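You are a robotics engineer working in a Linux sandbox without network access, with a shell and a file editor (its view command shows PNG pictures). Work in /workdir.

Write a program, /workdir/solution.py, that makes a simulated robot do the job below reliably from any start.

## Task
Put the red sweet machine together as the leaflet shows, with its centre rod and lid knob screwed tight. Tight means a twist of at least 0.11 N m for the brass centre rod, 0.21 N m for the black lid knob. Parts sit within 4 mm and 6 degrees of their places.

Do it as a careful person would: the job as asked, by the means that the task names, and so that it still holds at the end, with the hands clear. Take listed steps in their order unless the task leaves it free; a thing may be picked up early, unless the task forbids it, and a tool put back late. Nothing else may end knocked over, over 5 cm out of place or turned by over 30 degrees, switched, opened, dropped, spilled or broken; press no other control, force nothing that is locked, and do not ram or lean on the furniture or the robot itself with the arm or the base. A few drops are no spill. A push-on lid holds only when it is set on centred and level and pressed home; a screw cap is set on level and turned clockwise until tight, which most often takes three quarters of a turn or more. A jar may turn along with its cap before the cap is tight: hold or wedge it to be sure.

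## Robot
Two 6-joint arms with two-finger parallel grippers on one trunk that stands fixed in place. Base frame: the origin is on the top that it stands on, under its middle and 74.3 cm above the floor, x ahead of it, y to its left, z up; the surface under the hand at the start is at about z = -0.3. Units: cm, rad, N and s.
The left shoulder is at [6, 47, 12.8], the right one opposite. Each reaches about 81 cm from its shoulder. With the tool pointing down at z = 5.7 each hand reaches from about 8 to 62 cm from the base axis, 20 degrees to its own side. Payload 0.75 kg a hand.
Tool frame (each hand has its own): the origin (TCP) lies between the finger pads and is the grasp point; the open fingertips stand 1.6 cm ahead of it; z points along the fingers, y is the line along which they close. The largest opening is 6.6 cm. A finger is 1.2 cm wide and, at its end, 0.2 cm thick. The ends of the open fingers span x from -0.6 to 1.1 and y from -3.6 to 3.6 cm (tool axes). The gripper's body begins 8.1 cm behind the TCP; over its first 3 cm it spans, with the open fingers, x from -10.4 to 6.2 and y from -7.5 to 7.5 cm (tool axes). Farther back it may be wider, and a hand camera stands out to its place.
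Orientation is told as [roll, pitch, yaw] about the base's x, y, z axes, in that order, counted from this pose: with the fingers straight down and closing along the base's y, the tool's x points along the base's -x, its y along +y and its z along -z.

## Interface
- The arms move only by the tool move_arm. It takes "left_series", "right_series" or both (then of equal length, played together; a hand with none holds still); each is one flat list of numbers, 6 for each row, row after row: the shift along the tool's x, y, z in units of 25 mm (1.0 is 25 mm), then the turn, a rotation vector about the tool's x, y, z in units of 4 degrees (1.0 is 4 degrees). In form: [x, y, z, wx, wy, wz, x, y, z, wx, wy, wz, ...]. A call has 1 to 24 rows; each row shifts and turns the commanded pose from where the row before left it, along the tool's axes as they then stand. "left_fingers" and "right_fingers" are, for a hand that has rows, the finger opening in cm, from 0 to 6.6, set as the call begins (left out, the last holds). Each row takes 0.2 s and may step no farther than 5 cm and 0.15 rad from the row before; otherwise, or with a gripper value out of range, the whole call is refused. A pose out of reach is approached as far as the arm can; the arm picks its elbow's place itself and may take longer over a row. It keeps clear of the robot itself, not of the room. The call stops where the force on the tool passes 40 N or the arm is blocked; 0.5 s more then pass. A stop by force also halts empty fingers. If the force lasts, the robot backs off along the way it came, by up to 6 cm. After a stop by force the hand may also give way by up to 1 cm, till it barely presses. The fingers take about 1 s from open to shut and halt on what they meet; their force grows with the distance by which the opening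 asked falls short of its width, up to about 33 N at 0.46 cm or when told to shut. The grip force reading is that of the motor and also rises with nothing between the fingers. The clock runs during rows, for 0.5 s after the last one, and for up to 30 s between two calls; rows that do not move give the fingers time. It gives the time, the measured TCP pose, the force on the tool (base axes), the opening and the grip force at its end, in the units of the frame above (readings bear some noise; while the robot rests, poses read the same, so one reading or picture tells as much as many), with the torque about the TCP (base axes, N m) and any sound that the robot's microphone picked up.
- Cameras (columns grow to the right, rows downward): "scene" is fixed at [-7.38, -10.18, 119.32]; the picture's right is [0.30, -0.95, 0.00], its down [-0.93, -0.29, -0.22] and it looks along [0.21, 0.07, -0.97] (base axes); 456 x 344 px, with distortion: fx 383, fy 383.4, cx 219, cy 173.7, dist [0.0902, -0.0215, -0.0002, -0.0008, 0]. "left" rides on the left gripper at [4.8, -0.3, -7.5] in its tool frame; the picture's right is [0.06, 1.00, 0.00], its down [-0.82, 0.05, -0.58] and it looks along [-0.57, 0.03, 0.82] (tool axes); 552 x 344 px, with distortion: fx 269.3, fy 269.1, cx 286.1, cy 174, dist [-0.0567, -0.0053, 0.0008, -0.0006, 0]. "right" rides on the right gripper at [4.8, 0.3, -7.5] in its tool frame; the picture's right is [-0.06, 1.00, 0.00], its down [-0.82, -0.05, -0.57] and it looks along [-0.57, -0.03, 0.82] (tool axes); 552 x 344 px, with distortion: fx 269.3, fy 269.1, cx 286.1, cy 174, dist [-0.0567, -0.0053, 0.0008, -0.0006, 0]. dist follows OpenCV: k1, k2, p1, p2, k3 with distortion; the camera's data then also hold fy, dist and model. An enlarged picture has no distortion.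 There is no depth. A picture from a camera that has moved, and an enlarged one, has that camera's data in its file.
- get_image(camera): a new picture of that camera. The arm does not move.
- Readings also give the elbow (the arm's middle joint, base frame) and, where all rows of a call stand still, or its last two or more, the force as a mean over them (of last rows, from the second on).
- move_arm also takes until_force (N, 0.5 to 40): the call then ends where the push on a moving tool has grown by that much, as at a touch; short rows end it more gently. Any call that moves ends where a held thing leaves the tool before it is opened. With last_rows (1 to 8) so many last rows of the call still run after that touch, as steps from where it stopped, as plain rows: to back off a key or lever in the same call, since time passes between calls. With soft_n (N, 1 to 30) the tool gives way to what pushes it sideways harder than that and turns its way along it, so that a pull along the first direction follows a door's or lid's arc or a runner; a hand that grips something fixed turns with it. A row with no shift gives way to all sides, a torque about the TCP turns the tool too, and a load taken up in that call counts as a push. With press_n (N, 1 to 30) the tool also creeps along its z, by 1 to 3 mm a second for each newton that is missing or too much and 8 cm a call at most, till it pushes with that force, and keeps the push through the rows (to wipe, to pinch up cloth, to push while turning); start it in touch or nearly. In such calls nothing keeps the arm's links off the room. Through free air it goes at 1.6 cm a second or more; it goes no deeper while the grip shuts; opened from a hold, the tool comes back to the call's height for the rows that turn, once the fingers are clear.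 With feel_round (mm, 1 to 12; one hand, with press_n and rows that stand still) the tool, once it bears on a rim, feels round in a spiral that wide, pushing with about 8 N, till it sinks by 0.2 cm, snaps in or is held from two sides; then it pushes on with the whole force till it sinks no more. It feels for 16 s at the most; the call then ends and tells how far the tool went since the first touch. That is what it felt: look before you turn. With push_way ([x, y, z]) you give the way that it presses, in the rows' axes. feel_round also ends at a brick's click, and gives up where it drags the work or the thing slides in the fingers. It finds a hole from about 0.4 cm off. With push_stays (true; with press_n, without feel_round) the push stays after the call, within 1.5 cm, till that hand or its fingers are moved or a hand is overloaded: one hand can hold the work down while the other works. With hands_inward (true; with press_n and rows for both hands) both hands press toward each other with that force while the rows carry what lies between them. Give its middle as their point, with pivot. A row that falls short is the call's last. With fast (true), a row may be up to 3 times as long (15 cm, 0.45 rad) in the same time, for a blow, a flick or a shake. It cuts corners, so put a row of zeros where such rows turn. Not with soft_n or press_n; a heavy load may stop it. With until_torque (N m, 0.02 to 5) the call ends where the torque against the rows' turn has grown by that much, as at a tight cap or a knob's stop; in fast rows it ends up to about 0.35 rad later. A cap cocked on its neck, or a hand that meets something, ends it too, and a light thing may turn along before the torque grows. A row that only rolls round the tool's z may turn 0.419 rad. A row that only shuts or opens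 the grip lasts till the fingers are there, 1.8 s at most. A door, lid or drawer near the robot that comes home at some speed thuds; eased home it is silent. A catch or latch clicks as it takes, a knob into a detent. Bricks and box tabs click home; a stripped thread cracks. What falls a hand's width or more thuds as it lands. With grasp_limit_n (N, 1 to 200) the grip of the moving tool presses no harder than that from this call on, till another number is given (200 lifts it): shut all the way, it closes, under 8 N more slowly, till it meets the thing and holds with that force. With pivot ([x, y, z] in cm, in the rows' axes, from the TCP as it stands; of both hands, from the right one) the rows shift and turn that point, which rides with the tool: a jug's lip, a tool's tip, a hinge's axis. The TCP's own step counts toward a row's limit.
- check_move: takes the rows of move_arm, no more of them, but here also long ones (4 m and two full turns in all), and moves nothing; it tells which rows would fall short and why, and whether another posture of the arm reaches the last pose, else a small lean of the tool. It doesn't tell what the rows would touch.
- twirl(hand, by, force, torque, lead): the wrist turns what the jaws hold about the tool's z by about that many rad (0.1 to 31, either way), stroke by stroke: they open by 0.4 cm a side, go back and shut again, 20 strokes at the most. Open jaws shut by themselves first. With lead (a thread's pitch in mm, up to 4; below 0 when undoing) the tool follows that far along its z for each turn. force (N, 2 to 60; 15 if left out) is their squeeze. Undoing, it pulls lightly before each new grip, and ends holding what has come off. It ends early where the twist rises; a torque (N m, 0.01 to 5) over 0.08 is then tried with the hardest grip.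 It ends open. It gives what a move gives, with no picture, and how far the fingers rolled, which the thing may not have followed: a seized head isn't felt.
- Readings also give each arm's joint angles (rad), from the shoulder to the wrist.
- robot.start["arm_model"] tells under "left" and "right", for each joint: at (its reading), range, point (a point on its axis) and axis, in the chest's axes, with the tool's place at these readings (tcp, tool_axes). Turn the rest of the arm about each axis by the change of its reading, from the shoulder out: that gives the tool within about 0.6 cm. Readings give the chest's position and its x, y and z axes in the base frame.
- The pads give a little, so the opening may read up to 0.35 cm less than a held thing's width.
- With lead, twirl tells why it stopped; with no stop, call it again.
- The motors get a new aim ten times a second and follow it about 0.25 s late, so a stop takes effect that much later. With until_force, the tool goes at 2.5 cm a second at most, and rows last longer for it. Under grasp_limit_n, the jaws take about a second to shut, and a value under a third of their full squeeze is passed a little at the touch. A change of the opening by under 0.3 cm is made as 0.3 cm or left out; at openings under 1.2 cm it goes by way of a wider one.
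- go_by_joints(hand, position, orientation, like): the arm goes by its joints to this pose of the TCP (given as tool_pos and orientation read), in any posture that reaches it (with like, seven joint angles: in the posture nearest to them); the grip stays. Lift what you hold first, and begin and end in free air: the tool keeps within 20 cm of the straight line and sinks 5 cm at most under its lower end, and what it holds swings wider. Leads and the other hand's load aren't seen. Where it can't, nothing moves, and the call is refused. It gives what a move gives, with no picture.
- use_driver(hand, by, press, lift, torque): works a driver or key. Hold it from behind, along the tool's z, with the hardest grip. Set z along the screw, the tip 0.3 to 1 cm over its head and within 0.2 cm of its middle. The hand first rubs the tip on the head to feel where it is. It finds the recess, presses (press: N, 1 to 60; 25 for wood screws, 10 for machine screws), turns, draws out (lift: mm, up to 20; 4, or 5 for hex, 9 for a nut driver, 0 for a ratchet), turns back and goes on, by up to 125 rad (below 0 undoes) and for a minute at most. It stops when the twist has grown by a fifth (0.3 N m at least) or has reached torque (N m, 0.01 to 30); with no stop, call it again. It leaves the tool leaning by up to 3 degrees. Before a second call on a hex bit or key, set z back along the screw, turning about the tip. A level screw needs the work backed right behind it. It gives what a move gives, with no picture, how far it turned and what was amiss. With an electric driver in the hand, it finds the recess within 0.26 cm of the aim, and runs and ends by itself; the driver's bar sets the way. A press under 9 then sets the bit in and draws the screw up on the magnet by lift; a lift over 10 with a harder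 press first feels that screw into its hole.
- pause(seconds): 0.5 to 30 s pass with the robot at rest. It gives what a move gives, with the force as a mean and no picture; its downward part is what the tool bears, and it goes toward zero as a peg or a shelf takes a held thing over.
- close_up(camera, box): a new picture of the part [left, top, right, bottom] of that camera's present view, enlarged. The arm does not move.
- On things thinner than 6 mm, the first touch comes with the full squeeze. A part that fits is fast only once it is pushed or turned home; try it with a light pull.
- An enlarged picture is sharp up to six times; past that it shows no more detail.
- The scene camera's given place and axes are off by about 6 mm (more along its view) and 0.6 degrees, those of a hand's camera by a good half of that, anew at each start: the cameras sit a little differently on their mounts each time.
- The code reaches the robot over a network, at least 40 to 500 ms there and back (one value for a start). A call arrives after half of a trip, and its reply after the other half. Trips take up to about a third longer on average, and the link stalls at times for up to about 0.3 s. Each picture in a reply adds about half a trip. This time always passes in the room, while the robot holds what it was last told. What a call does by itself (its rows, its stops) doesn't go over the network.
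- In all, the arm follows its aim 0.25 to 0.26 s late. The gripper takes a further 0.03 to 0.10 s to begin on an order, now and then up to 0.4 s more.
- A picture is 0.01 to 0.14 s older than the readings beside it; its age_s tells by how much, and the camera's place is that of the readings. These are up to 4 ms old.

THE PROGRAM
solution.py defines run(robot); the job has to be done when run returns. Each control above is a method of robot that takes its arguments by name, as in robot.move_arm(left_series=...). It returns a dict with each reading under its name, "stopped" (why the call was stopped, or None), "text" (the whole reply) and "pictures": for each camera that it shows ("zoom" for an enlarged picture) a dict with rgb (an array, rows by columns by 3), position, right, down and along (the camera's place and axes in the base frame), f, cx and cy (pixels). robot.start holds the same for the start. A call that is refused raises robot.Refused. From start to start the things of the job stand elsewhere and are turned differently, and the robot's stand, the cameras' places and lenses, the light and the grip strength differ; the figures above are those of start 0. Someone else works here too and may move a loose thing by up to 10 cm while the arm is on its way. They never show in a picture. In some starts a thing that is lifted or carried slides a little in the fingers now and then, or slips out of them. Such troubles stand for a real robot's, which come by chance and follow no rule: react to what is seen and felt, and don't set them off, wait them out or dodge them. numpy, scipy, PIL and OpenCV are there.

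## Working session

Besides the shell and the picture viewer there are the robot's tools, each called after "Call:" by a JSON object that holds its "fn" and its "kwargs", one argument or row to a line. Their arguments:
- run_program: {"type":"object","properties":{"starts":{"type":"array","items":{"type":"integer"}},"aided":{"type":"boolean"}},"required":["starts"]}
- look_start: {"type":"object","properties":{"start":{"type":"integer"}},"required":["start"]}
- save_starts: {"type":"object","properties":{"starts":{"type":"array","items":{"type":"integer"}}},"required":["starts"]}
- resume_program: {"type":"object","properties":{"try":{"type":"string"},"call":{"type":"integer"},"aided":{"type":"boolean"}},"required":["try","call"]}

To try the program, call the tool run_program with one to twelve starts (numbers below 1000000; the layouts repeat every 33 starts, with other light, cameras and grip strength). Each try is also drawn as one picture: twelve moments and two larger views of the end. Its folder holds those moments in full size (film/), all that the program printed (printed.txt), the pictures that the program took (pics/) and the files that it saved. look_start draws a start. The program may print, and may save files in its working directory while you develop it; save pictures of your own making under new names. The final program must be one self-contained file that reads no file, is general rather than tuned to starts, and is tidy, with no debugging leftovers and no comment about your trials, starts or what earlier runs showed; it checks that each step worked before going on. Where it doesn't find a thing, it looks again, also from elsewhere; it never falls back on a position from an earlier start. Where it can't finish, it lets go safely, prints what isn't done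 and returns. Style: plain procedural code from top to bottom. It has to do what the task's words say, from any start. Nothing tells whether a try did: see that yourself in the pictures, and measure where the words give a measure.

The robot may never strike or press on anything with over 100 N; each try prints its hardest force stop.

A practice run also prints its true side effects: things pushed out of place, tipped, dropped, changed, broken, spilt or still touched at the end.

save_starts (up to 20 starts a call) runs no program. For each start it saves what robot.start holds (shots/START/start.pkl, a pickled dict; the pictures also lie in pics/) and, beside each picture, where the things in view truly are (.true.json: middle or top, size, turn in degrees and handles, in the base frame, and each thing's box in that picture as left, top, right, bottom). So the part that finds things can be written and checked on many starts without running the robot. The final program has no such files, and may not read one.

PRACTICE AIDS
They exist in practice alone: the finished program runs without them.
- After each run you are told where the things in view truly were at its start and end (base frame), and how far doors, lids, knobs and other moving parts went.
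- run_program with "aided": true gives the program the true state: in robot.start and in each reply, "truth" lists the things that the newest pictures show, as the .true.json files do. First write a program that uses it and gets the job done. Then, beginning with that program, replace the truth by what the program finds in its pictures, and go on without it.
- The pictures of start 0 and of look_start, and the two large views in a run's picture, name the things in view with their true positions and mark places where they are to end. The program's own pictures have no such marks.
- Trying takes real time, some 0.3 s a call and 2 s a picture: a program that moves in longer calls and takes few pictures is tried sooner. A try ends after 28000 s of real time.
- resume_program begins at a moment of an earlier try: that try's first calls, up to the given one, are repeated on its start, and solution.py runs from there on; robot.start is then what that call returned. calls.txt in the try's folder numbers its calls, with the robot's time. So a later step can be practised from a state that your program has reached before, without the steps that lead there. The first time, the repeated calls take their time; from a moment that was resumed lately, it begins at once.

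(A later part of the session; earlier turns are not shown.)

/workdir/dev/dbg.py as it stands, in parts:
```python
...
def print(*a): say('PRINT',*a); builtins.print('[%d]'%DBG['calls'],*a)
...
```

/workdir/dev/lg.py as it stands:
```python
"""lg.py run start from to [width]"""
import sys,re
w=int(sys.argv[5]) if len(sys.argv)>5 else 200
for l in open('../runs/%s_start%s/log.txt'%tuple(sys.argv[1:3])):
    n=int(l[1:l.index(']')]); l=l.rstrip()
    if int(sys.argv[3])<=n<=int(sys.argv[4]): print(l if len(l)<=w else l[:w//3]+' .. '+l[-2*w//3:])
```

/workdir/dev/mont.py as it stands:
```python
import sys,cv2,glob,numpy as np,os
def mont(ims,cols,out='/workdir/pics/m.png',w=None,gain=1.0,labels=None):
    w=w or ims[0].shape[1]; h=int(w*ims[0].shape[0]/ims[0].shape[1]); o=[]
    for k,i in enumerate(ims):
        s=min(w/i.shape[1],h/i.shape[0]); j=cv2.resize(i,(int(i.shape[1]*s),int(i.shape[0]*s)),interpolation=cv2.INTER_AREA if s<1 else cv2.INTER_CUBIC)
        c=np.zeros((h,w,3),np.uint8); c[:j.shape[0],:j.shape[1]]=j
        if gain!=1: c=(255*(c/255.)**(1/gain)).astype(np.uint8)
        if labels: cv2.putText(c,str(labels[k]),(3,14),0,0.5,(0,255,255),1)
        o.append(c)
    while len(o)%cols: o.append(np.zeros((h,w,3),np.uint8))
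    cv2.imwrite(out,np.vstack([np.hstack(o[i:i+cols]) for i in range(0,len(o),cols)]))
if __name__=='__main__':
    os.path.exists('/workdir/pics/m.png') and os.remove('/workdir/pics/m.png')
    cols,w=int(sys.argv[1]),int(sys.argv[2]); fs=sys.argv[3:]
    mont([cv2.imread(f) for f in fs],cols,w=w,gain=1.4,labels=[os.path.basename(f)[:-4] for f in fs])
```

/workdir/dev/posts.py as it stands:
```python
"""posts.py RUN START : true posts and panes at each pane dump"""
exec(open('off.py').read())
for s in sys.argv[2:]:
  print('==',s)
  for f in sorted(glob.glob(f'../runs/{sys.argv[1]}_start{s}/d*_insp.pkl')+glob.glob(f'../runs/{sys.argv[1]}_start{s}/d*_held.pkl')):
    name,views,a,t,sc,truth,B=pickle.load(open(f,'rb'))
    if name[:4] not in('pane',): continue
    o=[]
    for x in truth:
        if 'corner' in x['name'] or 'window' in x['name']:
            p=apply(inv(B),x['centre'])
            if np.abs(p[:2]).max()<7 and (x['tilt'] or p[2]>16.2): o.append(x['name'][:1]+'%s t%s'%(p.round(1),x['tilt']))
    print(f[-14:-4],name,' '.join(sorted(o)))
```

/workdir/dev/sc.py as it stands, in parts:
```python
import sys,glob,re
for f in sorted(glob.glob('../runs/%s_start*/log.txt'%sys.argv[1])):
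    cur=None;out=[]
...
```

```bash
cd /workdir/dev; cat > pn.py <<'E'
"""pn.py run : pane descents"""
import sys,glob,re
import numpy as np
for f in sorted(glob.glob('../runs/%s_start*/log.txt'%sys.argv[1])):
    cur=None
    for l in open(f):
        p=l.split()
        if p[1]=='hold': cur=p[2]; h=l[l.index('TRUE') if 'TRUE' in l else -1:].strip()
        if p[1]=='settled': se=l.split('|')[1].strip()
        if p[1]=='PICK': pk=' '.join(p[4:7])
        if p[1]=='low' and cur=='pane':
            a=np.array(re.findall(r'\((-?\d+) (-?\d+) (-?[\d.]+)\|(-?\d+)\)',l),float)
            at=lambda z:'%3d %3d'%tuple(np.interp(-z,-np.minimum.accumulate(a[:,2]),a[:,i]) for i in (0,1))
            print(f.split('start')[1][:-8],p[0].ljust(6),'end %5.1f'%a[-1,2],'|'.join(at(z) for z in (11,10.7,10,8,6,4,2,0)),se.ljust(16),pk,h[h.find('tilt'):])
E
python3 pn.py 035; python3 pn.py 034 | grep -E '^(39|47)'
```

```text
66 [792]  end   0.0   5   1|  4   0|  2  -1| 14  -6| 12 -14| 21 -20| 18 -19|  9  -5 0.1 0.2 -0.2)    left tilt -25 tilt 0  err [-0.1   0.01  0.02]
66 [863]  end   0.2   0   2| -1   5| -2   0| -6  -5|-13 -14|-17 -14|-16 -14| 11  -4 -0.3 -0.0 0.0)   left tilt 35 tilt 0  err [-0.01  0.09  0.  ]
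66 [947]  end   0.0   2   1|  7   0| 16  -6| 13   2| 16   9| 26  17| 25  11| -3  -3 0.1 -0.0 0.1)    right tilt -25 tilt 0  err [ 0.   -0.05 -0.  ]
66 [1014] end   1.1   0   4| -4  -6| -4  -4|-14 -14|-12 -16|-17 -17|-15 -15|-10 -10 -0.1 0.2 0.2)    left tilt 25 tilt 1  err [-0.08  0.05 -0.01]
67 [836]  end   0.1   0   0|  1  -2|  1   0|  2   5| -3  19| -4  16|-10  13|  4  -2 0.0 0.1 -0.0)    left tilt 16 tilt 0  err [-0.1  -0.01  0.08]
67 [908]  end   0.1  -3   0|  0  -1| -3  -4|-12 -16|-16 -16|-25 -18|-18 -17|  2  -2 0.2 0.4 -0.2)    left tilt 16 tilt 0  err [-0.06  0.04  0.02]
67 [977]  end   0.1   0  -6|  4  -4|  0  -5|  7  -3|  2  -4|  8   1|  3   3|-31  -1 0.0 -0.1 -0.0)   left tilt 0 tilt 0  err [-0.24  0.07  0.13]
67 [1052] end  -0.1   3   0|  3   1|  6  -2| -4   9| -7  10|-16  13|-15   8|-15   5 0.0 0.2 0.2)     left tilt 0 tilt 1  err [-0.11  0.16  0.03]
68 [795]  end   0.0   5  -2|  4  -3|  4  -3|  1  -4| -1 -10| -9 -16| -7 -15|  3  -3 -0.0 0.0 -0.3)   right tilt 25 tilt 0  err [0.07 0.05 0.04]
69 [782]  end   0.0   2   1|  1   7| -2   0| -7  -4|-10  -9|-10 -15|-13 -19|  0   0 0.1 0.0 -0.1)    right tilt 25 tilt 1  err [0.04 0.08 0.03]
69 [855]  end  -0.0  11 -10| 16 -17|  9 -13|  0 -11|  2  -9|  2  -9|  1 -13|  9 -16 -0.2 0.3 0.1)    right tilt 35 tilt 1  err [-0.02  0.09 -0.1 ]
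69 [941]  end   0.0   0   3|  1   4|  2   1| -3   1| -4  -2|  0   0|  1  -4| 41 -16 0.1 -0.2 -0.7)   right tilt 35 tilt 0  err [ 0.1   0.06 -0.  ]
69 [1015] end  -0.0  -3   0| -2   0| -2  -2|  0  -7|  0 -19|  0  -8|  0 -10|  8  -4 -0.5 0.0 -0.2)   right tilt 45 tilt 1  err [ 0.03  0.06 -0.01]
70 [834]  end   0.1  -8  -3| -9   0| -8   6| -9  19|-13  24|-15   9|-15  21| -4   7 0.1 -0.1 0.0)    left tilt 35 tilt 0  err [ 0.   -0.01  0.01]
70 [908]  end   0.0   0   0| -3   2| -7   0|-24  -1|-24   9|-20   6|-16   0|  5   3 0.5 -0.1 -0.1)   left tilt 25 tilt 1  err [ 0.01  0.02 -0.03]
70 [982]  end   0.1   3   2|  2   2|  5   1|  4   3|  0  10| -2  16| -6  16| -2   4 -0.1 0.1 0.1)    left tilt 0 tilt 0  err [0.01 0.08 0.06]
70 [1055] end   0.1  -3   3| -2   3| -2   2| -6   1|-20   0|-18   0|-12   0| 11   4 -0.0 0.1 0.0)    left tilt 8 tilt 0  err [-0.06 -0.04 -0.02]
71 [808]  end   0.0   0   4|  0  -1|  0  -7|-18 -14|-18 -10|-15 -14|-14 -15| -8   1 -0.1 0.0 -0.0)   left tilt 16 tilt 1  err [0.06 0.04 0.05]
71 [877]  end   0.2   2  -4|  6  -4| 11  -2| 20   1| 13   1| 26   3| 21   6|  7   8 0.0 -0.1 -0.1)   left tilt 16 tilt 0  err [ 0.17 -0.02  0.05]
71 [964]  end   0.1   2   2|  0  -2| 13   1|  9   7|  9  13| 10  10| 13  15|  4 -10 -0.3 0.1 -0.2)   right tilt -25 tilt 0  err [ 0.14  0.08 -0.  ]
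71 [1002] end  12.0   0  -2|  0  -2|  0  -2|  0  -2|  0  -2|  0  -2|  0  -2|  0  -2 -0.1 0.2 -0.1)   left tilt 16 tilt 1  err [0.08 0.04 0.07]
71 [1044] end   0.2   7   0|  5   1|  8   0| -8   2| -8   0|-18   0|-18  -8|  5  -7 0.2 0.0 -0.1)    left tilt 16 tilt 1  err [0.08 0.04 0.07]
75 [815]  end   0.1   6  11|  4  12| -2  11| -1   0| -8  -7|-23  -3| -7 -11| 16  -4 0.2 0.2 0.4)     left tilt 35 tilt 1  err [0.08 0.04 0.1 ]
75 [892]  end   0.0  -2  -1|  0  -7|  1 -18| -5 -18|  0 -15| 20 -14| 16 -13|-28  -7 0.2 -0.3 0.0)    left tilt -16 tilt 0  err [-0.03 -0.03  0.01]
75 [980]  end   0.0   0   1|  1   5|  3  12|  1   6| 16   9| 12   7| 16  10| -6 -10 -0.2 -0.3 -0.1)  right tilt -25 tilt 1  err [ 0.   -0.04  0.06]
75 [1052] end   0.1   4  -3| -5  -8|  0  -6|-16  -1|-12   0|-19   0|-17   3| 14   1 0.4 0.3 -0.0)    left tilt 16 tilt 0  err [ 0.06 -0.07  0.1 ]
76 [786]  end   0.1   1  -2|  2   2|  4   2|  0   6|  2  15|  8  14| 13  14| 10   0 -0.2 -0.1 -0.1)  right tilt 25 tilt 0  err [-0.06  0.05  0.04]
76 [857]  end   0.9   4  -1| 14   4|  0   4|-14   6|-20   5|-23  13|-13  14| -8  16 -0.1 -0.1 0.0)   left tilt 8 tilt 1  err [-0.04 -0.02  0.08]
77 [802]  end  11.0   0   0| -2   9| -2   9| -2   9| -2   9| -2   9| -2   9| -2   9 0.6 -0.0 -0.6)   left tilt -45 tilt 0  err [ 0.03 -0.03  0.07]
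77 [840]  end  -0.0  -8   4| -8   3| -9   0|  0 -10|  2 -18|  0 -19|  6  -6| -5  -9 0.1 0.1 -1.1)    left tilt -45 tilt 0  err [ 0.03 -0.03  0.07]
77 [909]  end   0.1   0  -2|  1  -3|  4   0| -2 -10| -8  -3|-14 -11|-10 -12| 16  -9 -0.4 -0.4 0.5)   left tilt 25 tilt 1  err [ 0.1  -0.02  0.04]
77 [979]  end   0.1   1   1|  4   0|  1   5|  0   6| -7   4|-18   4|-19  -1| 10 -13 0.8 -0.1 -0.0)   left tilt 16 tilt 2  err [0.05 0.02 0.16]
77 [1053] end  -0.1   1   0| -5  -3| -7  -4| -8  -5|-16  -8|-17 -11|-13 -10| -4  -5 -0.4 -0.8 -0.1)  left tilt 16 tilt 3  err [-0.05 -0.01 -0.11]
79 [774]  end   0.1  -3  -4| -2   1|  0   3|  0  14| -7  22|-16  16|-15  20|  0   4 0.4 0.1 0.1)     left tilt 25 tilt 1  err [0.03 0.04 0.02]
79 [846]  end   0.2   2   4| -4   1|-11   0|-15  -1|-23  -7|-24  -9|-16 -11| 13  -4 -0.2 -0.2 0.1)   left tilt 0 tilt 1  err [-0.07  0.01  0.1 ]
79 [916]  end   0.1   5   0|  7  -1|  1   9|  3  10|  0  18|  4  22|  7  13| 18   1 -0.1 0.1 -0.1)   left tilt 0 tilt 0  err [ 0.05 -0.01  0.1 ]
79 [989]  end   0.0  -2   0| -1  -2| -4  -3|-12   0|-16  -2|-18   0|-17   5| 10  12 -0.1 0.2 -0.1)   left tilt 0 tilt 0  err [ 0.1  -0.04  0.02]
80 [892]  end  -0.0  -2  -4| -2  -6| -4   0|-12   1|-12   1| -8  10| -5  14| 18   0 -0.3 0.2 -0.3)   left tilt -45 tilt 0  err [0.08 0.07 0.07]
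80 [964]  end   0.2   0  -4|  0  -5| -5  -3| -7  -9| -6  -8|-20  -9|-18  -7|  1   0 -0.1 -0.2 -0.1)  left tilt 25 tilt 2  err [-0.01 -0.03  0.05]
80 [1040] end   0.1   0   2| -2   4| -4   8| -9  10|-12  16|-18  20|-16  16|  5   6 0.2 -0.1 -0.5)   left tilt 16 tilt 0  err [ 0.03 -0.04  0.05]
80 [1117] end   0.1   0   2|  0   3| -1   1| -9  -5|-16 -10|-13  -7|-16 -14|  9 -12 -0.1 0.3 -0.1)   left tilt 16 tilt 0  err [ 0.09 -0.08  0.08]
83 [861]  end  -0.0   0   1| -3   5| -5   7| -1   4| -9  10|-14  14| -9  14|  2   6 -0.0 -0.1 -0.3)  left tilt -55 tilt 1  err [0.02 0.   0.  ]
83 [935]  end   0.1   0   0|  0  -1| -1  -2|-15   0|-26   4|-22   5|-20  -3|  6   4 -0.0 -0.2 -0.2)  left tilt 25 tilt 0  err [-0.02  0.04  0.02]
83 [1009] end   0.1  -1  -2|  0  -1|  0  -1|  0   0| -5  -1|-10   3|-14   5| 11  -6 0.3 -0.3 -0.1)   left tilt 8 tilt 1  err [-0.02 -0.06  0.04]
83 [1085] end   0.1  -2  -2| -4  -4| -8  -6|-10  -8|-17  -7|-20  -5|-10  -9| 10  -5 -0.1 -0.0 -0.1)  left tilt 16 tilt 0  err [ 0.14 -0.1   0.04]
39 [831]  end   0.1  -1   4|  0   3|  0  10|  0  12| -5  12|-10  14|-16   8|  6  -2 -0.7 0.2 -0.3)   left tilt -35 tilt 1  err [0.04 0.01 0.06]
39 [900]  end   0.9  -5   1| -1   3| -3   0| -7  -4|-11 -11| -7 -10| -7 -14|  3  -5 0.3 0.2 0.0)     left tilt 25 tilt 2  err [-0.07  0.    0.87]
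39 [932]  end   0.8   0  -1|  0  -4|  0  -1| -9   0|-13   1|-12  -2| -7 -13| 10   1 0.1 -0.1 0.2)    left tilt 25 tilt 2  err [-0.07  0.    0.87]
39 [942]  end  11.8  -3  -2| -3  -2| -3  -2| -3  -2| -3  -2| -3  -2| -3  -2| -3  -2 -0.4 -0.2 -0.2)  left tilt 25 tilt 2  err [-0.07  0.    0.87]
39 [947]  end  11.8   7  -8|  7  -8|  7  -8|  7  -8|  7  -8|  7  -8|  7  -8|  7  -8 -0.1 -0.2 0.1)   left tilt 25 tilt 2  err [-0.07  0.    0.87]
39 [980]  end   0.8   4   2|  4   0|  4   1|  4  -8|  0  -8| -8 -10| -3 -12| 18   0 -0.1 0.1 -0.1)   left tilt 25 tilt 2  err [-0.07  0.    0.87]
39 [990]  end  11.8   2   0|  2   0|  2   0|  2   0|  2   0|  2   0|  2   0|  2   0 -0.5 -0.3 -0.4)  left tilt 25 tilt 2  err [-0.07  0.    0.87]
39 [1035] end   0.9   0  -3|  0  -3| -1  -4| -6  -8| -8  -9|-14  -2|-10 -10| 11  -3 -0.5 -0.2 -0.7)  left tilt 25 tilt 3  err [ 0.04 -0.02  0.9 ]
39 [1049] end  11.2  48 -41| 48 -41| 48 -41| 48 -41| 48 -41| 48 -41| 48 -41| 48 -41 -0.8 -0.9 0.0)   left tilt 25 tilt 3  err [ 0.04 -0.02  0.9 ]
39 [1061] end  11.2   2   4|  2   4|  2   4|  2   4|  2   4|  2   4|  2   4|  2   4 -0.8 -1.0 -0.3)  left tilt 25 tilt 3  err [ 0.04 -0.02  0.9 ]
39 [1077] end  10.6  12 -11| 24 -23| 34 -38| 34 -38| 34 -38| 34 -38| 34 -38| 34 -38 -1.3 -1.3 0.0)   left tilt 25 tilt 3  err [ 0.04 -0.02  0.9 ]
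39 [1089] end  10.8   1   2| 16   2| 16   2| 16   2| 16   2| 16   2| 16   2| 16   2 -1.1 -1.2 -0.1)  left tilt 25 tilt 3  err [ 0.04 -0.02  0.9 ]
39 [1101] end  10.9   0   7|  9   0|  9   0|  9   0|  9   0|  9   0|  9   0|  9   0 -1.3 -1.1 -0.3)  left tilt 25 tilt 3  err [ 0.04 -0.02  0.9 ]
39 [1163] end   0.6   3  -4|  6  -8| 10  -6| 15  -8| 13 -15| 21 -24| 21 -17| 34   0 -1.6 -1.6 0.7)   left tilt 25 tilt 2  err [-0.02 -0.02  0.13]
39 [1196] end   0.7   3   0|  4  -1|  6  -1|  4   6|  7   2| 18  -2| 24  -6| 40   5 -1.3 -1.6 1.5)   left tilt 25 tilt 2  err [-0.02 -0.02  0.13]
39 [1227] end   0.6   6   3|  5   0|  7   2|  2   5|  4   0| 15  -6| 20  -7| 43   0 -1.5 -1.9 1.3)   left tilt 25 tilt 2  err [-0.02 -0.02  0.13]
39 [1259] end   0.6   5  10|  2   8|  1   8|  0  21|  3  12| 15   7| 19   8| 44  18 -1.2 -1.8 1.5)   left tilt 25 tilt 2  err [-0.02 -0.02  0.13]
39 [1293] end   0.6   7   9| 12  11|  7  12| -6  14|  5   7| 16   1| 17   4| 49   9 -1.2 -1.7 1.7)   left tilt 25 tilt 2  err [-0.02 -0.02  0.13]
39 [1308] end  11.0   8   6| 28   4| 28   4| 28   4| 28   4| 28   4| 28   4| 28   4 -1.3 -1.5 1.3)   left tilt 25 tilt 2  err [-0.02 -0.02  0.13]
39 [1356] end   1.0   3   2|  2  -2|  2  -4| -1   7| 10   3| 17   7| 23   4| 40  14 -0.7 -0.7 0.4)   left tilt 25 tilt 3  err [0.03 0.01 0.18]
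39 [1372] end  11.1  14  -2| 14  -2| 14  -2| 14  -2| 14  -2| 14  -2| 14  -2| 14  -2 -0.5 -1.0 1.0)   left tilt 25 tilt 3  err [0.03 0.01 0.18]
39 [1381] end  11.1  23  12| 23  12| 23  12| 23  12| 23  12| 23  12| 23  12| 23  12 -0.4 -1.1 1.0)   left tilt 25 tilt 3  err [0.03 0.01 0.18]
39 [1393] end  11.0  28  -1| 28  -1| 28  -1| 28  -1| 28  -1| 28  -1| 28  -1| 28  -1 -0.2 -0.8 0.4)   left tilt 25 tilt 3  err [0.03 0.01 0.18]
39 [1405] end  11.0   4   0| 31   0| 31   0| 31   0| 31   0| 31   0| 31   0| 31   0 -0.3 -1.0 0.8)   left tilt 25 tilt 3  err [0.03 0.01 0.18]
39 [1416] end  11.0   7   2| 29   4| 29   4| 29   4| 29   4| 29   4| 29   4| 29   4 -0.6 -0.9 0.8)   left tilt 25 tilt 3  err [0.03 0.01 0.18]
47 [939]  end   2.4  -3   0|  0  -9|  0   0| -2   3|-13   6|-15   8|  9   8|  9   8 -0.7 -0.1 -0.0)  left tilt 45 tilt 1  err [0.07 0.   0.04]
47 [968]  end   2.2   2  -9|  4 -11|  6 -11|  3   0| -5   3| -1   7| 22   0| 22   0 -0.6 -0.2 -0.5)  left tilt 45 tilt 1  err [0.07 0.   0.04]
47 [981]  end  10.8   1   5|  3   6|  3   6|  3   6|  3   6|  3   6|  3   6|  3   6 -0.8 -0.1 -0.9)  left tilt 45 tilt 1  err [0.07 0.   0.04]
47 [1009] end   2.2   0  -3|  1  -6|  0   2| -2   4| -6  11| -4  11| 21   6| 21   6 -0.2 -0.2 -1.5)  left tilt 45 tilt 1  err [0.07 0.   0.04]
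47 [1023] end  10.8  -4   2|  9  11|  9  11|  9  11|  9  11|  9  11|  9  11|  9  11 -0.8 0.1 -1.0)   left tilt 45 tilt 1  err [0.07 0.   0.04]
47 [1035] end  10.7   5  -3|  9  -9|  9  -9|  9  -9|  9  -9|  9  -9|  9  -9|  9  -9 -0.1 -0.3 -1.7)  left tilt 45 tilt 1  err [0.07 0.   0.04]
```

```bash
cd /workdir/dev; python3 lg.py 035 68 740 960 260; ls ../runs/035_start68 | grep -E '^o0(7[5-9]|8[0-9])'
```

```text
[741] look pane 4 pa:0.70/205 pa:0.87/260 pa:0.82/112 pa:0.53/69 pa:0.80/111 pa:0.43/53 pa:0.47/59 pa:0.81/111 (0.01 -0.07 0.11|1.3 0.0 0.0) TRUE [18.2  -9.21 25.25] yaw -11 tilt 1  err [0.05 0.09 0.05]
[744]   settled (0.01 0.03 -0.08|-0.3 -0.1 0.1)
[745]   width 0.2
[760] hold pane 4 bo:0.92/123 bo:0.95/108 bo:1.00/29 pa:0.82/300 pa:0.82/296 (-0.07 -0.09 0.07|0.2 -0.1 0.1) TRUE [ 5.37 -0.3  28.45] yaw -90 tilt 0  err [0.07 0.05 0.04]
[761]   settled (0.17 -0.09 -0.03|-0.0 0.0 -0.3)
[795]   low (-11 0 11.73|6)(0 0 11.57|9)(0 -6 11.41|9)(4 -2 11.28|9)(6 -2 10.98|10)(6  .. 14 2.18|3)(-8 -19 1.66|3)(-7 -17 1.02|3)(-8 -18 0.45|2)(-9 -19 0.25|3)(-10 -17 0.05|3)(-10 -16 0.02|4)(-9 -15 0.04|6)(-7 -10 0.04|7)(-7 -10 0.05|7)(1 -6 0.02|9)(3 -3 0.03|10)
[806] inspect pane 4 bo:0.88/93 bo:0.91/105 pa:0.89/242 (0.00 0.00 0.00|0.0 0.0 0.0) TRUE [ 5.19 -0.16 15.95] yaw -90 tilt 0  err [0.26 0.12 0.04]
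[806]   off goal (-0.29 -0.15 0.16|0.4 -0.2 -0.0)
[806] PRINT Trying again: the pane 4 isn't in its place
[827] SURVEY [25. -2.  0.] 3
[827] guess pane rack 0.20@39.1 0.16@40.8 0.15@41.8 cpu 3
[832]   confirm pane rack False pa:0.45/25 pa:0.45/25 pa:0.44/24 pa:0.29/14 pa:0.29/14 pa:0.18/11 pa:0.29/14 pa:0.29/14 pa:0.28/13 off 39.70
[836]   confirm pane rack False pa:0.33/23 pa:0.33/23 pa:0.30/20 pa:0.28/21 pa:0.26/20 pa:0.22/17 pa:0.21/16 pa:0.28/21 pa:0.28/21 off 41.06
[841]   confirm pane rack False pa:0.05/4 pa:0.07/6 pa:0.10/8 pa:0.13/9 pa:0.19/13 pa:0.22/15 pa:0.13/9 pa:0.17/12 pa:0.19/13 off 41.56
[841] guess pane 1 0.15@0.2 0.11@17.3 0.09@8.3 cpu 2
[847]   confirm pane 1 True pa:0.93/113 pa:0.95/116 pa:0.57/70 pa:0.77/96 pa:0.83/102 pa:0.68/84 pa:0.64/78 pa:0.80/97 pa:0.43/53 off 0.23
[847] guess pane 2 0.11@17.3 0.09@8.3 0.08@10.0 cpu 2
[852]   confirm pane 2 False pa:0.29/36 pa:0.33/42 pa:0.22/24 pa:0.11/10 pa:0.20/19 pa:0.16/15 pa:0.23/24 pa:0.32/34 pa:0.26/26 off 16.39
[859]   confirm pane 2 False pa:0.24/26 pa:0.22/23 pa:0.15/16 pa:0.18/15 pa:0.15/13 pa:0.13/9 pa:0.13/11 pa:0.19/16 pa:0.19/16 off 8.09
[864]   confirm pane 2 False pa:0.23/27 pa:0.25/30 pa:0.21/25 pa:0.19/26 pa:0.18/26 pa:0.15/22 pa:0.19/27 pa:0.22/30 pa:0.17/23 off 9.47
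[864] guess pane 3 0.11@17.3 0.09@8.3 0.08@10.0 cpu 2
[870]   confirm pane 3 False pa:0.13/16 pa:0.16/20 pa:0.15/18 pa:0.12/13 pa:0.12/13 pa:0.12/13 pa:0.13/15 pa:0.17/19 pa:0.15/17 off 16.26
[877]   confirm pane 3 False pa:0.24/25 pa:0.25/25 pa:0.24/25 pa:0.25/29 pa:0.18/22 pa:0.19/23 pa:0.15/17 pa:0.22/24 pa:0.20/23 off 8.16
[882]   confirm pane 3 False pa:0.12/15 pa:0.08/10 pa:0.04/5 pa:0.15/18 pa:0.16/20 pa:0.13/17 pa:0.20/24 pa:0.16/19 pa:0.17/23 off 9.60
[882] guess pane 4 0.11@17.3 0.09@8.3 0.08@10.0 cpu 3
[887]   confirm pane 4 False pa:0.19/23 pa:0.23/28 pa:0.20/25 pa:0.23/25 pa:0.21/20 pa:0.20/20 pa:0.28/30 pa:0.25/27 pa:0.24/25 off 16.51
[894]   confirm pane 4 False pa:0.26/29 pa:0.27/28 pa:0.25/26 pa:0.24/23 pa:0.19/19 pa:0.26/25 pa:0.28/26 pa:0.26/24 pa:0.24/23 off 8.36
[899]   confirm pane 4 False pa:0.21/28 pa:0.15/20 pa:0.18/25 pa:0.05/6 pa:0.03/4 pa:0.13/15 pa:0.08/9 pa:0.05/6 pa:0.03/3 off 9.12
[935] SURVEY [26 -4  0] 7
[935] guess pane rack 0.42@0.2 0.26@4.2 0.23@7.2 cpu 12
[940]   confirm pane rack True pa:0.88/87 pa:0.88/87 pa:0.88/87 pa:0.97/108 pa:0.79/88 pa:0.96/107 pa:0.86/95 pa:0.87/97 pa:0.96/107 off 0.14
[940] guess pane 1 0.16@0.1 0.15@0.1 0.15@0.1 cpu 15
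[945]   confirm pane 1 True pa:0.60/73 pa:0.61/73 pa:0.96/114 pa:0.78/82 pa:0.55/59 pa:0.78/82 pa:0.78/82 pa:0.77/81 pa:0.76/80 off 0.20
[945] guess pane 2 0.15@0.1 0.15@0.1 0.15@36.6 cpu 15
[951]   confirm pane 2 True pa:0.65/86 pa:0.80/105 pa:0.74/99 pa:0.93/138 pa:0.44/66 pa:0.96/143 pa:0.60/89 pa:0.93/138 pa:0.87/130 off 0.14
[951] guess pane 3 0.15@0.1 0.15@36.6 0.14@46.6 cpu 15
[956]   confirm pane 3 True pa:0.61/80 pa:0.66/86 pa:0.85/111 pa:0.80/119 pa:0.35/51 pa:0.74/110 pa:0.79/117 pa:0.44/65 pa:0.81/120 off 0.11
[956] guess pane 4 0.15@36.6 0.14@46.6 0.12@38.0 cpu 14
o0760_080_holdpane4.jpg
o0760_081_holdpane4.jpg
o0806_082_inspectpane4.jpg
o0806_083_inspectpane4.jpg
o0832_084_confpanerack.jpg
o0836_085_confpanerack.jpg
o0841_086_confpanerack.jpg
o0847_087_confpane1.jpg
o0852_088_confpane2.jpg
o0859_089_confpane2.jpg
o0864_090_confpane2.jpg
o0870_091_confpane3.jpg
o0877_092_confpane3.jpg
o0882_093_confpane3.jpg
o0887_094_confpane4.jpg
o0894_095_confpane4.jpg
o0899_096_confpane4.jpg
```

```bash
cd /workdir/dev; rm -f ../pics/m.png; python3 mont.py 2 900 ../runs/035_start68/o0806_08*.jpg; grep -h 'off goal' -B1 ../runs/035_start*/log.txt | grep -v '^--' | python3 -c "
import sys,re,numpy as np,collections
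L=sys.stdin.read().splitlines(); D=collections.defaultdict(list)
for a,b in zip(L,L[1:]):
    if 'inspect' in a and 'off goal' in b:
        k=a.split()[2]; o=np.array(re.findall(r'-?[\d.]+',b[b.index('('):]),float); e=np.array(re.findall(r'-?[\d.]+',a[a.index('err'):]),float) if 'err' in a else np.zeros(3)
        sh=float(re.findall(r':([\d.]+)/',a)[-1])
        D[k].append((np.linalg.norm(o[:3]),np.linalg.norm(e),sh))
for k,v in D.items():
    v=np.array(v); print(k,len(v),'off',np.sort(v[:,0])[-5:].round(2),'err',np.sort(v[:,1])[-4:].round(2),'share',np.sort(v[:,2])[:5])
"
```

```text
coin 12 off [0.12 0.12 0.12 0.14 0.18] err [0.1  0.1  0.11 0.13] share [0.83 0.83 0.87 0.87 0.88]
wheel 12 off [0.07 0.07 0.07 0.07 0.08] err [0.07 0.09 0.09 0.1 ] share [0.73 0.74 0.75 0.76 0.76]
stirrer 12 off [0.07 0.08 0.08 0.08 0.09] err [0.07 0.07 0.08 0.08] share [0.76 0.78 0.82 0.89 0.9 ]
rod 24 off [0.05 0.06 0.06 0.06 0.06] err [0.12 0.13 0.14 0.15] share [0.67 0.69 0.69 0.69 0.7 ]
post 49 off [ 0.08  0.09  0.09  0.1  11.41] err [0.14 0.16 0.18 0.23] share [0.67 0.75 0.77 0.77 0.79]
pane 43 off [0.17 0.18 0.18 0.18 0.36] err [0.15 0.16 0.17 0.29] share [0.26 0.39 0.58 0.6  0.65]
lid 9 off [0.16 0.18 0.2  0.21 0.21] err [0.11 0.13 0.15 0.19] share [0.74 0.79 0.81 0.81 0.82]
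knob 18 off [0.13 0.13 0.13 0.16 0.19] err [0.15 0.15 0.16 0.17] share [0.63 0.67 0.67 0.7  0.72]
```

View /workdir/pics/m.png

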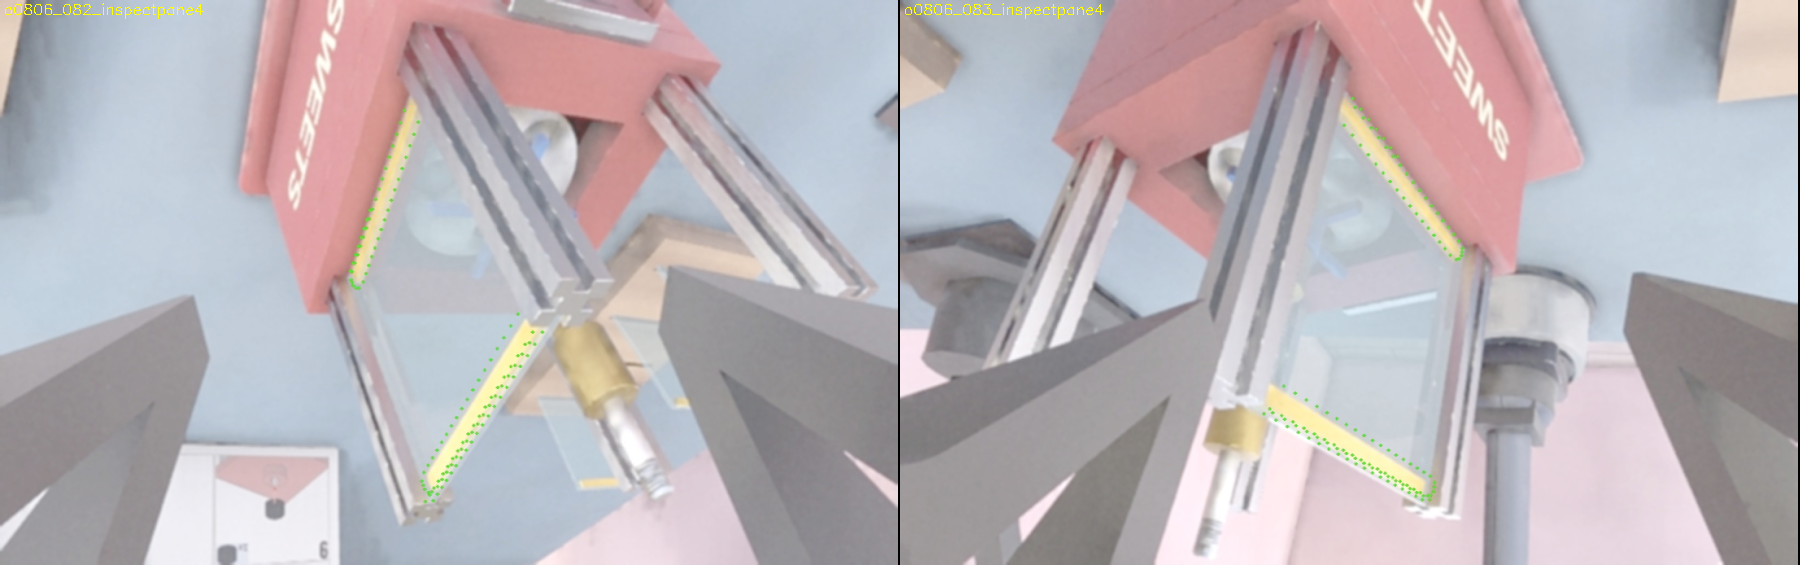

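```bash
cd /workdir/dev; python3 lg.py 035 66 640 680 200; sed -n '660,666p' ../runs/035_start66/calls.txt | cut -c1-330; echo ----; python3 lg.py 035 70 620 660 200;  sed -n '637,642p' ../runs/035_start70/calls.txt | cut -c1-330; awk '$1>=658 && $1<=664' ../runs/035_start66/motion.txt | cut -d' ' -f1-22;  awk '$1>=636 && $1<=641' ../runs/035_start70/motion.txt | cut -d' ' -f1-22
```

```text
[648]   low (0 1 2.54|4)(-3 -2 2.36|3)(4 4 2.05|1)(-4 -5 2.01|2)(0 .. 3)(4 3 0.73|2)(1 4 0.57|-1)(5 3 0.33|2)(3 4 0.15|1)(0 -1 0.05|2)(0 0 0.04|3)(0 0 0.04|4)(0 -3 -0.00|7)(-2 -7 -0.00|8)(-5 -11 -0.01|10)
[659] inspect post 3 bo:0.91/129 bo:0.92/126 po:0.77/261 (-0.00 0.04 -0.00|0.8 -0.5 0.8) TRUE [-5.16  5.28 15.15] yaw -179 tilt 0  err [-0.   -0.02 -0.05]
[659]   off goal (0.02 0.05 -0.00|-0.1 0.2 1.0)
[659] CHECKPOINT post t=0 real=2260
[659] PICK post 4 right tilt 0 [0.  0.  9.5]
[661] look post 4 po:0.78/103 po:0.78/103 po:0.77/102 po:0.77/101 po:0.77/102 po:0.44/49 po:0.78/103 (0.01 0.26 -0.06|0.3 -0.1 -0.8) TRUE [-12.95  14.26   7.05] yaw 84 tilt 0  err [ 0.15 -0.15 -0.08]
[663] PRINT Trying again: the right arm stopped: row 1 steps farther than a row can; nothing moved
[672] PICK post 4 right tilt 0 [0.  0.  9.5]
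[674] look post 4 po:0.84/147 po:0.85/150 po:0.88/154 po:0.85/150 po:0.86/151 po:0.84/147 po:0.41/72 (0.00 -0.44 0.00|-0.8 -0.1 -0.2) TRUE [-12.95  14.26   7.05] yaw 84 tilt 0  err [-0.28 -0.1  -0.08]
[677] look post 4 po:0.78/236 po:0.75/95 po:0.80/101 po:0.60/76 po:0.76/96 po:0.83/105 po:0.79/99 (-0.18 0.33 0.09|0.4 0.2 1.1) TRUE [-12.95  14.26   7.05] yaw 84 tilt 0  err [0.07 0.04 0.  ]
660 1495.7 s move_arm
661 1496.0 s close_up
662 1497.6 s move_arm
663 1499.2 s move_arm
664 1500.3 s go_by_joints
665 1501.4 s move_arm
666 1507.3 s move_arm
----
[629]   low (-5 0 2.76|3)(3 -6 2.33|2)(-1 -2 2.19|3)(-2 0 1.89|3)( ..  0 0.59|2)(2 3 0.45|2)(2 1 0.31|0)(0 1 0.20|2)(0 2 0.01|2)(0 0 0.01|2)(0 0 0.01|4)(2 0 -0.00|5)(0 1 -0.00|5)(-2 5 0.00|6)(-4 3 0.00|7)
[640] inspect post 3 bo:0.99/137 bo:0.90/36 bo:0.89/40 bo:0.87/39 (0.00 -0.00 0.00|0.0 0.0 0.0) TRUE [-5.29  5.15 15.15] yaw -180 tilt 0  err [ 0.22  0.02 -0.05]
[640]   off goal (5.30 -5.15 -8.69|0.9 -0.5 -0.7)
[640] PRINT Trying again: the right arm stopped: row 1 steps farther than a row can; nothing moved
[652] inspect post 3 bo:0.97/153 bo:0.94/166 po:0.79/267 (-0.11 0.01 0.02|-0.9 -1.8 -2.0) TRUE [-5.29  5.15 15.15] yaw -180 tilt 0  err [ 0.11  0.03 -0.02]
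[652]   off goal (0.05 -0.06 0.03|-0.3 -0.3 -2.2)
[652] CHECKPOINT post t=0 real=1991
[653] PICK post 2 right tilt 35 [ 0.   0.  11.3]
[655] look post 2 po:0.91/70 po:0.89/66 po:0.29/22 po:0.89/66 po:0.91/67 po:0.91/67 po:0.57/45 (-0.03 -0.01 -0.12|0.3 0.2 0.6) TRUE [18.84  9.84  7.05] yaw 20 tilt 0  err [ 0.11 -0.11 -0.11]
[658] look post 2 po:0.75/138 po:0.87/108 po:0.88/109 po:0.89/111 po:0.89/111 po:0.88/109 po:0.86/107 (0.00 0.03 0.10|-0.1 0.4 -0.1) TRUE [18.84  9.84  7.05] yaw 20 tilt 0  err [ 0.12 -0.14 -0.01]
637 1291.9 s move_arm
638 1293.3 s move_arm
639 1293.4 s close_up
640 1294.9 s move_arm
641 1296.1 s go_by_joints
642 1296.9 s move_arm
660 1 0 0 0.5781 0.7889 0.6481 0.2558 2.0101 -2.5792 1.4788 0.8674 0.2974 -0.6177 1.9975 -2.382 1.4883 0.9045 0.2512 -0.6271 2.0188 -2.386
662 1 0 0 0.5781 0.7889 0.6481 0.2558 2.0101 -2.5792 1.4788 0.8813 0.2572 -0.6227 2.0161 -2.395 1.4788 0.8674 0.2974 -0.6177 1.9975 -2.382
664 0 0 0 -0.0036 -0.5651 1.5573 0.0043 1.9509 -0.0092 -0.0119 -0.558 1.5574 0.0031 1.9505 -0.012 -0.0088 -0.553 1.5533 0.0022 1.9502 -0.009
638 1 0 0 0.6884 0.6465 0.5807 0.4883 1.5704 -1.0991 0.899 0.8845 0.0442 0.482 1.8325 -0.08 1.3945 0.7889 0.4856 -0.3681 1.7739 2.594
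641 0 0 0 0.0058 -0.5526 1.5487 -0.0037 1.9476 -0.0044 0.0014 -0.5443 1.5439 -0.0006 1.95 0.0 0.0 -0.5443 1.5439 0.0 1.95 0.0
```

```bash
cd /workdir/dev; python3 lg.py 035 70 1060 1200 220; echo; python3 lg.py 035 77 1095 1230 330
```

```text
[1065] inspect pane 4 bo:0.80/92 bo:0.77/81 pa:0.60/132 (0.07 0.09 -0.16|-1.5 2.1 0.1) TRUE [-0.06 -5.21 15.95] yaw -180 tilt 0  err [ 0.04 -0.   -0.1 ]
[1065]   off goal (-0.05 -0.07 -0.10|-0.6 0.4 -0.1)
[1065] CHECKPOINT pane t=0 real=3386
[1067] PICK lid right tilt 35 [0.   0.   2.28]
[1069] look lid li:0.99/139 li:0.99/140 li:0.99/140 li:0.99/140 li:0.99/139 li:0.99/139 li:0.99/139 (0.07 -0.00 0.02|-0.1 -0.1 0.0) TRUE [ 30.93 -18.28   1.45] yaw 20 tilt 0  err [-0.03 -0.16  0.02]
[1072] look lid li:0.88/221 li:0.94/104 li:0.94/104 li:0.94/104 li:0.94/104 li:0.94/104 li:0.94/104 (-0.02 0.09 -0.06|0.3 0.1 -0.0) TRUE [ 30.93 -18.28   1.45] yaw 20 tilt 0  err [-0.11 -0.21 -0.04]
[1076]   settled (0.10 -0.01 -0.01|0.0 0.4 0.1)
[1077]   width 3.55
[1087] BODY MOVED (0.33 0.01 0.00|0.0 0.0 0.1)
[1090] hold lid bo:0.74/84 bo:0.59/78 bo:0.80/109 bo:0.78/101 bo:0.00/0 li:0.85/227 li:0.85/225 (-0.22 -0.02 0.09|-0.7 -0.5 -0.4) TRUE [-0.03  0.1  27.05] yaw 90 tilt 0  err [ 0.   -0.09  0.11]
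[1092]   settled (0.18 -0.00 -0.04|0.2 0.6 0.2)
[1114]   low (-5 -9 4.97|4)(0 -14 4.03|4)(0 -13 3.96|4)(-7 -4 3.94|5)(-2  .. 1.66|4)(-13 1 1.01|2)(-17 2 0.39|2)(-18 3 0.33|2)(-16 4 0.21|3)(-14 4 0.18|2)(-14 3 0.12|4)(-16 4 0.13|5)(-15 5 0.13|6)(-14 5 0.12|5)(-13 5 0.12|6)
[1124] inspect lid bo:0.74/69 bo:0.68/69 bo:0.60/59 bo:0.64/64 li:0.84/266 (0.03 -0.04 -0.06|0.4 1.0 0.2) TRUE [ 0.08  0.01 22.15] yaw 90 tilt 0  err [ 0.06 -0.07  0.04]
[1124]   off goal (-0.14 0.06 0.09|-0.1 0.2 -0.1)
[1124] CHECKPOINT lid t=0 real=3552
[1125] PICK knob left tilt 8 [0.   0.   0.95]
[1128] look knob kn:0.64/29 kn:0.71/32 kn:0.60/27 kn:0.58/26 kn:0.69/31 kn:0.64/29 kn:0.49/22 (-0.08 -0.00 0.00|0.1 -0.0 -0.0) TRUE [  8.93 -16.11   0.95] yaw 151 tilt 0  err [-0.47 -0.18 -0.07]
[1132] look knob kn:0.62/55 kn:0.53/23 kn:0.58/25 kn:0.58/25 kn:0.56/24 kn:0.58/25 kn:0.56/24 (-0.00 0.05 0.04|0.1 0.0 0.0) TRUE [  8.93 -16.11   0.95] yaw 151 tilt 0  err [-0.52 -0.18 -0.03]
[1140]   settled (-0.51 -0.07 0.22|-0.7 -0.7 0.1)
[1141]   width 2.98
[1142] PRINT Trying again: no clear way for the left arm
[1143] PRINT Trying again: no clear way for the left arm
[1144] PRINT Trying again: no clear way for the left arm
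[1145] PRINT Trying again: no clear way for the left arm
[1155] BODY MOVED (-0.38 -0.07 0.00|0.0 0.0 -0.2)
[1162] hold knob li:0.94/141 li:0.87/150 li:0.95/55 kn:0.55/44 kn:0.51/41 (0.02 -0.03 0.02|0.6 -0.4 0.0) TRUE [-0.2  -0.31 27.15] yaw 47 tilt 1  err [ 0.11 -0.1   0.08]
[1163]   settled (0.02 -0.17 -0.18|0.1 -0.1 -0.3)
[1177]   low (2 -7 1.48|6)(5 -6 1.30|5)(4 -2 1.04|6)(1 -6 0.79|6)(2 0 0.65|6)(-1 1 0.50|6)(0 4 0.46|7)(0 3 0.45|8)(1 0 0.44|10)(2 0 0.43|4)(5 0 0.39|10)(6 1 0.06|10)(7 1 0.06|11)(6 1 0.05|13)
[1187] inspect knob li:0.91/122 li:0.79/103 kn:0.67/59 (0.05 -0.03 -0.03|-1.5 0.5 -0.1) TRUE [ 0.02 -0.1  24.95] yaw 47 tilt 0  err [ 0.07  0.03 -0.03]
[1187]   off goal (0.12 -0.05 0.02|-0.4 -1.0 -0.0)
[1187] CHECKPOINT knob t=0 real=3751
[1187] SCREW knob left 0 57
[1189] look knob kn:0.70/31 kn:0.73/32 kn:0.77/34 kn:0.73/32 kn:0.68/30 kn:0.70/31 kn:0.77/34 (-0.05 0.11 -0.03|0.1 0.1 0.1) TRUE [ 0.02 -0.1  24.95] yaw 47 tilt 0  err [ 0.05  0.15 -0.06]
[1192] look knob kn:0.71/62 kn:0.63/27 kn:0.70/30 kn:0.77/33 kn:0.45/19 kn:0.65/28 kn:0.53/23 (-0.02 0.02 0.00|0.1 0.1 0.1) TRUE [ 0.02 -0.1  24.95] yaw 47 tilt 0  err [ 0.04  0.18 -0.06]
[1200]   width 3.06

[1111]   low (3 1 4.40|6)(20 0 3.93|2)(19 4 3.73|6)(21 4 3.28|7)(16 1 3.19|4)(17 0 2.96|6)(8 -2 2.42|2)(6 -1 1.77|5)(3 -5 1.30|1)(3 -6 0.58|4)(3 -6 0.40|4)(3 -5 0.36|3)(5 -3 0.17|3)(1 -4 0.08|4)(-3 -10 0.07|5)(-1 -10 0.07|6)(-1 -9 0.07|6)(0 -10 0.07|9)(-1 -10 0.07|7)(0 -8 0.07|10)
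[1121] inspect lid bo:0.77/75 bo:0.75/87 li:0.82/287 (0.04 0.10 0.04|-0.9 -0.0 -1.4) TRUE [ 0.01  0.   22.05] yaw 179 tilt 0  err [ 0.09 -0.02  0.17]
[1121]   off goal (-0.00 -0.10 0.12|-0.1 -0.3 -1.1)
[1121] CHECKPOINT lid t=0 real=3608
[1122] PICK knob left tilt 8 [0.   0.   0.95]
[1124] look knob kn:0.71/32 kn:0.71/32 kn:0.71/32 kn:0.71/32 kn:0.71/32 kn:0.70/31 kn:0.51/23 (-0.00 -0.10 -0.01|0.0 -0.1 0.0) TRUE [ -2.8  -20.97   0.85] yaw -162 tilt 0  err [-0.03  0.   -0.01]
[1127] look knob kn:0.66/58 kn:0.75/33 kn:0.64/28 kn:0.75/33 kn:0.73/32 kn:0.70/31 kn:0.70/31 (-0.00 0.09 0.05|0.0 -0.0 -0.0) TRUE [ -2.8  -20.97   0.85] yaw -162 tilt 0  err [-0.11 -0.03  0.04]
[1131] STOP stopped in row 6 (left hand): the force on the tool passed its limit at 46 N (the readings are from after the stop); the commanded pose is now the measured one
[1131] PRINT Trying again: the left arm stopped: stopped in row 6 (left hand): the force on the tool passed its limit at 46 N (the readings are from after the stop); the commanded pose is now the measured one
[1140] PICK knob left tilt 8 [0.   0.   0.95]
[1142] look knob kn:0.72/33 kn:0.72/33 kn:0.74/34 kn:0.74/34 kn:0.72/33 kn:0.76/35 kn:0.70/32 (-0.05 -0.44 -0.04|-0.0 -0.1 -0.0) TRUE [ -2.4  -20.85   0.85] yaw -163 tilt 0  err [-0.09 -0.02  0.  ]
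[1145] look knob kn:0.67/60 kn:0.73/32 kn:0.70/31 kn:0.73/32 kn:0.66/29 kn:0.68/30 kn:0.66/29 (0.07 0.02 0.09|0.0 -0.0 -0.0) TRUE [ -2.4  -20.85   0.85] yaw -163 tilt 0  err [-0.14  0.03  0.09]
[1149]   settled (-0.05 -0.09 -0.02|0.3 -0.1 -0.2)
[1150]   width 3.08
[1163] hold knob li:0.89/163 li:0.90/160 li:1.00/72 kn:0.65/55 kn:0.61/50 (0.03 -0.11 0.08|0.4 -0.6 0.0) TRUE [ 0.02 -0.1  27.05] yaw 112 tilt 0  err [ 0.08 -0.03  0.17]
[1164]   settled (-0.03 -0.07 -0.19|-0.1 0.0 -0.0)
[1179]   low (3 -4 1.53|7)(3 -8 1.15|6)(0 -6 0.98|8)(-8 -7 0.83|7)(-8 -7 0.83|3)(-7 5 0.81|3)(-3 4 0.99|-6)(0 4 0.95|5)(5 5 0.59|7)(4 6 0.53|9)(2 4 0.51|10)(2 1 0.49|5)(2 0 0.48|10)(2 0 0.47|10)(4 -5 0.43|0)
[1181]   settled (0.08 -0.00 0.11|-0.2 -0.1 0.0)
[1191]   low (4 1 1.32|7)(7 2 0.85|8)(-1 0 0.72|8)(-1 0 0.52|8)(-1 1 0.52|8)(-2 0 0.51|10)(-1 -2 0.50|10)(-1 -2 0.48|10)(1 -4 0.43|10)(0 -9 0.37|7)
[1192]   settled (0.03 0.09 -0.18|-0.1 -0.2 0.0)
[1212]   low (2 9 1.29|8)(-4 8 1.15|8)(-4 7 0.99|8)(-4 7 0.99|-1)(-1 2 1.25|2)(2 4 0.93|7)(-9 -1 0.66|5)(-9 -1 0.66|-4)(-9 -1 0.66|-5)(1 -5 1.00|-4)(5 -8 0.77|-2)(8 -5 0.60|6)(6 -8 0.48|9)(-2 -16 0.11|3)(-1 -16 0.10|4)(0 -17 0.10|10)(-1 -17 0.10|11)(-2 -16 0.10|-6)(-1 -16 0.10|3)(-1 -17 0.10|14)
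[1222] inspect knob li:0.97/123 li:0.98/120 kn:0.80/71 (-0.00 0.02 -0.02|0.4 1.9 -0.1) TRUE [ 0.01  0.   24.85] yaw 111 tilt 0  err [ 0.07 -0.04  0.13]
[1222]   off goal (0.05 -0.06 0.08|0.6 0.1 0.0)
[1222] CHECKPOINT knob t=0 real=3891
[1222] SCREW knob left 8 25
[1224] look knob kn:0.80/35 kn:0.80/35 kn:0.80/35 kn:0.80/35 kn:0.80/35 kn:0.82/36 kn:0.80/35 (-0.11 -0.04 0.01|0.1 0.1 0.3) TRUE [ 0.01  0.   24.85] yaw 111 tilt 0  err [-0.   -0.12  0.14]
[1227] look knob kn:0.75/66 kn:0.68/30 kn:0.70/31 kn:0.73/32 kn:0.77/34 kn:0.73/32 kn:0.75/33 (0.09 0.12 -0.12|0.0 -0.1 -0.3) TRUE [ 0.01  0.   24.85] yaw 111 tilt 0  err [0.02 0.03 0.02]
```

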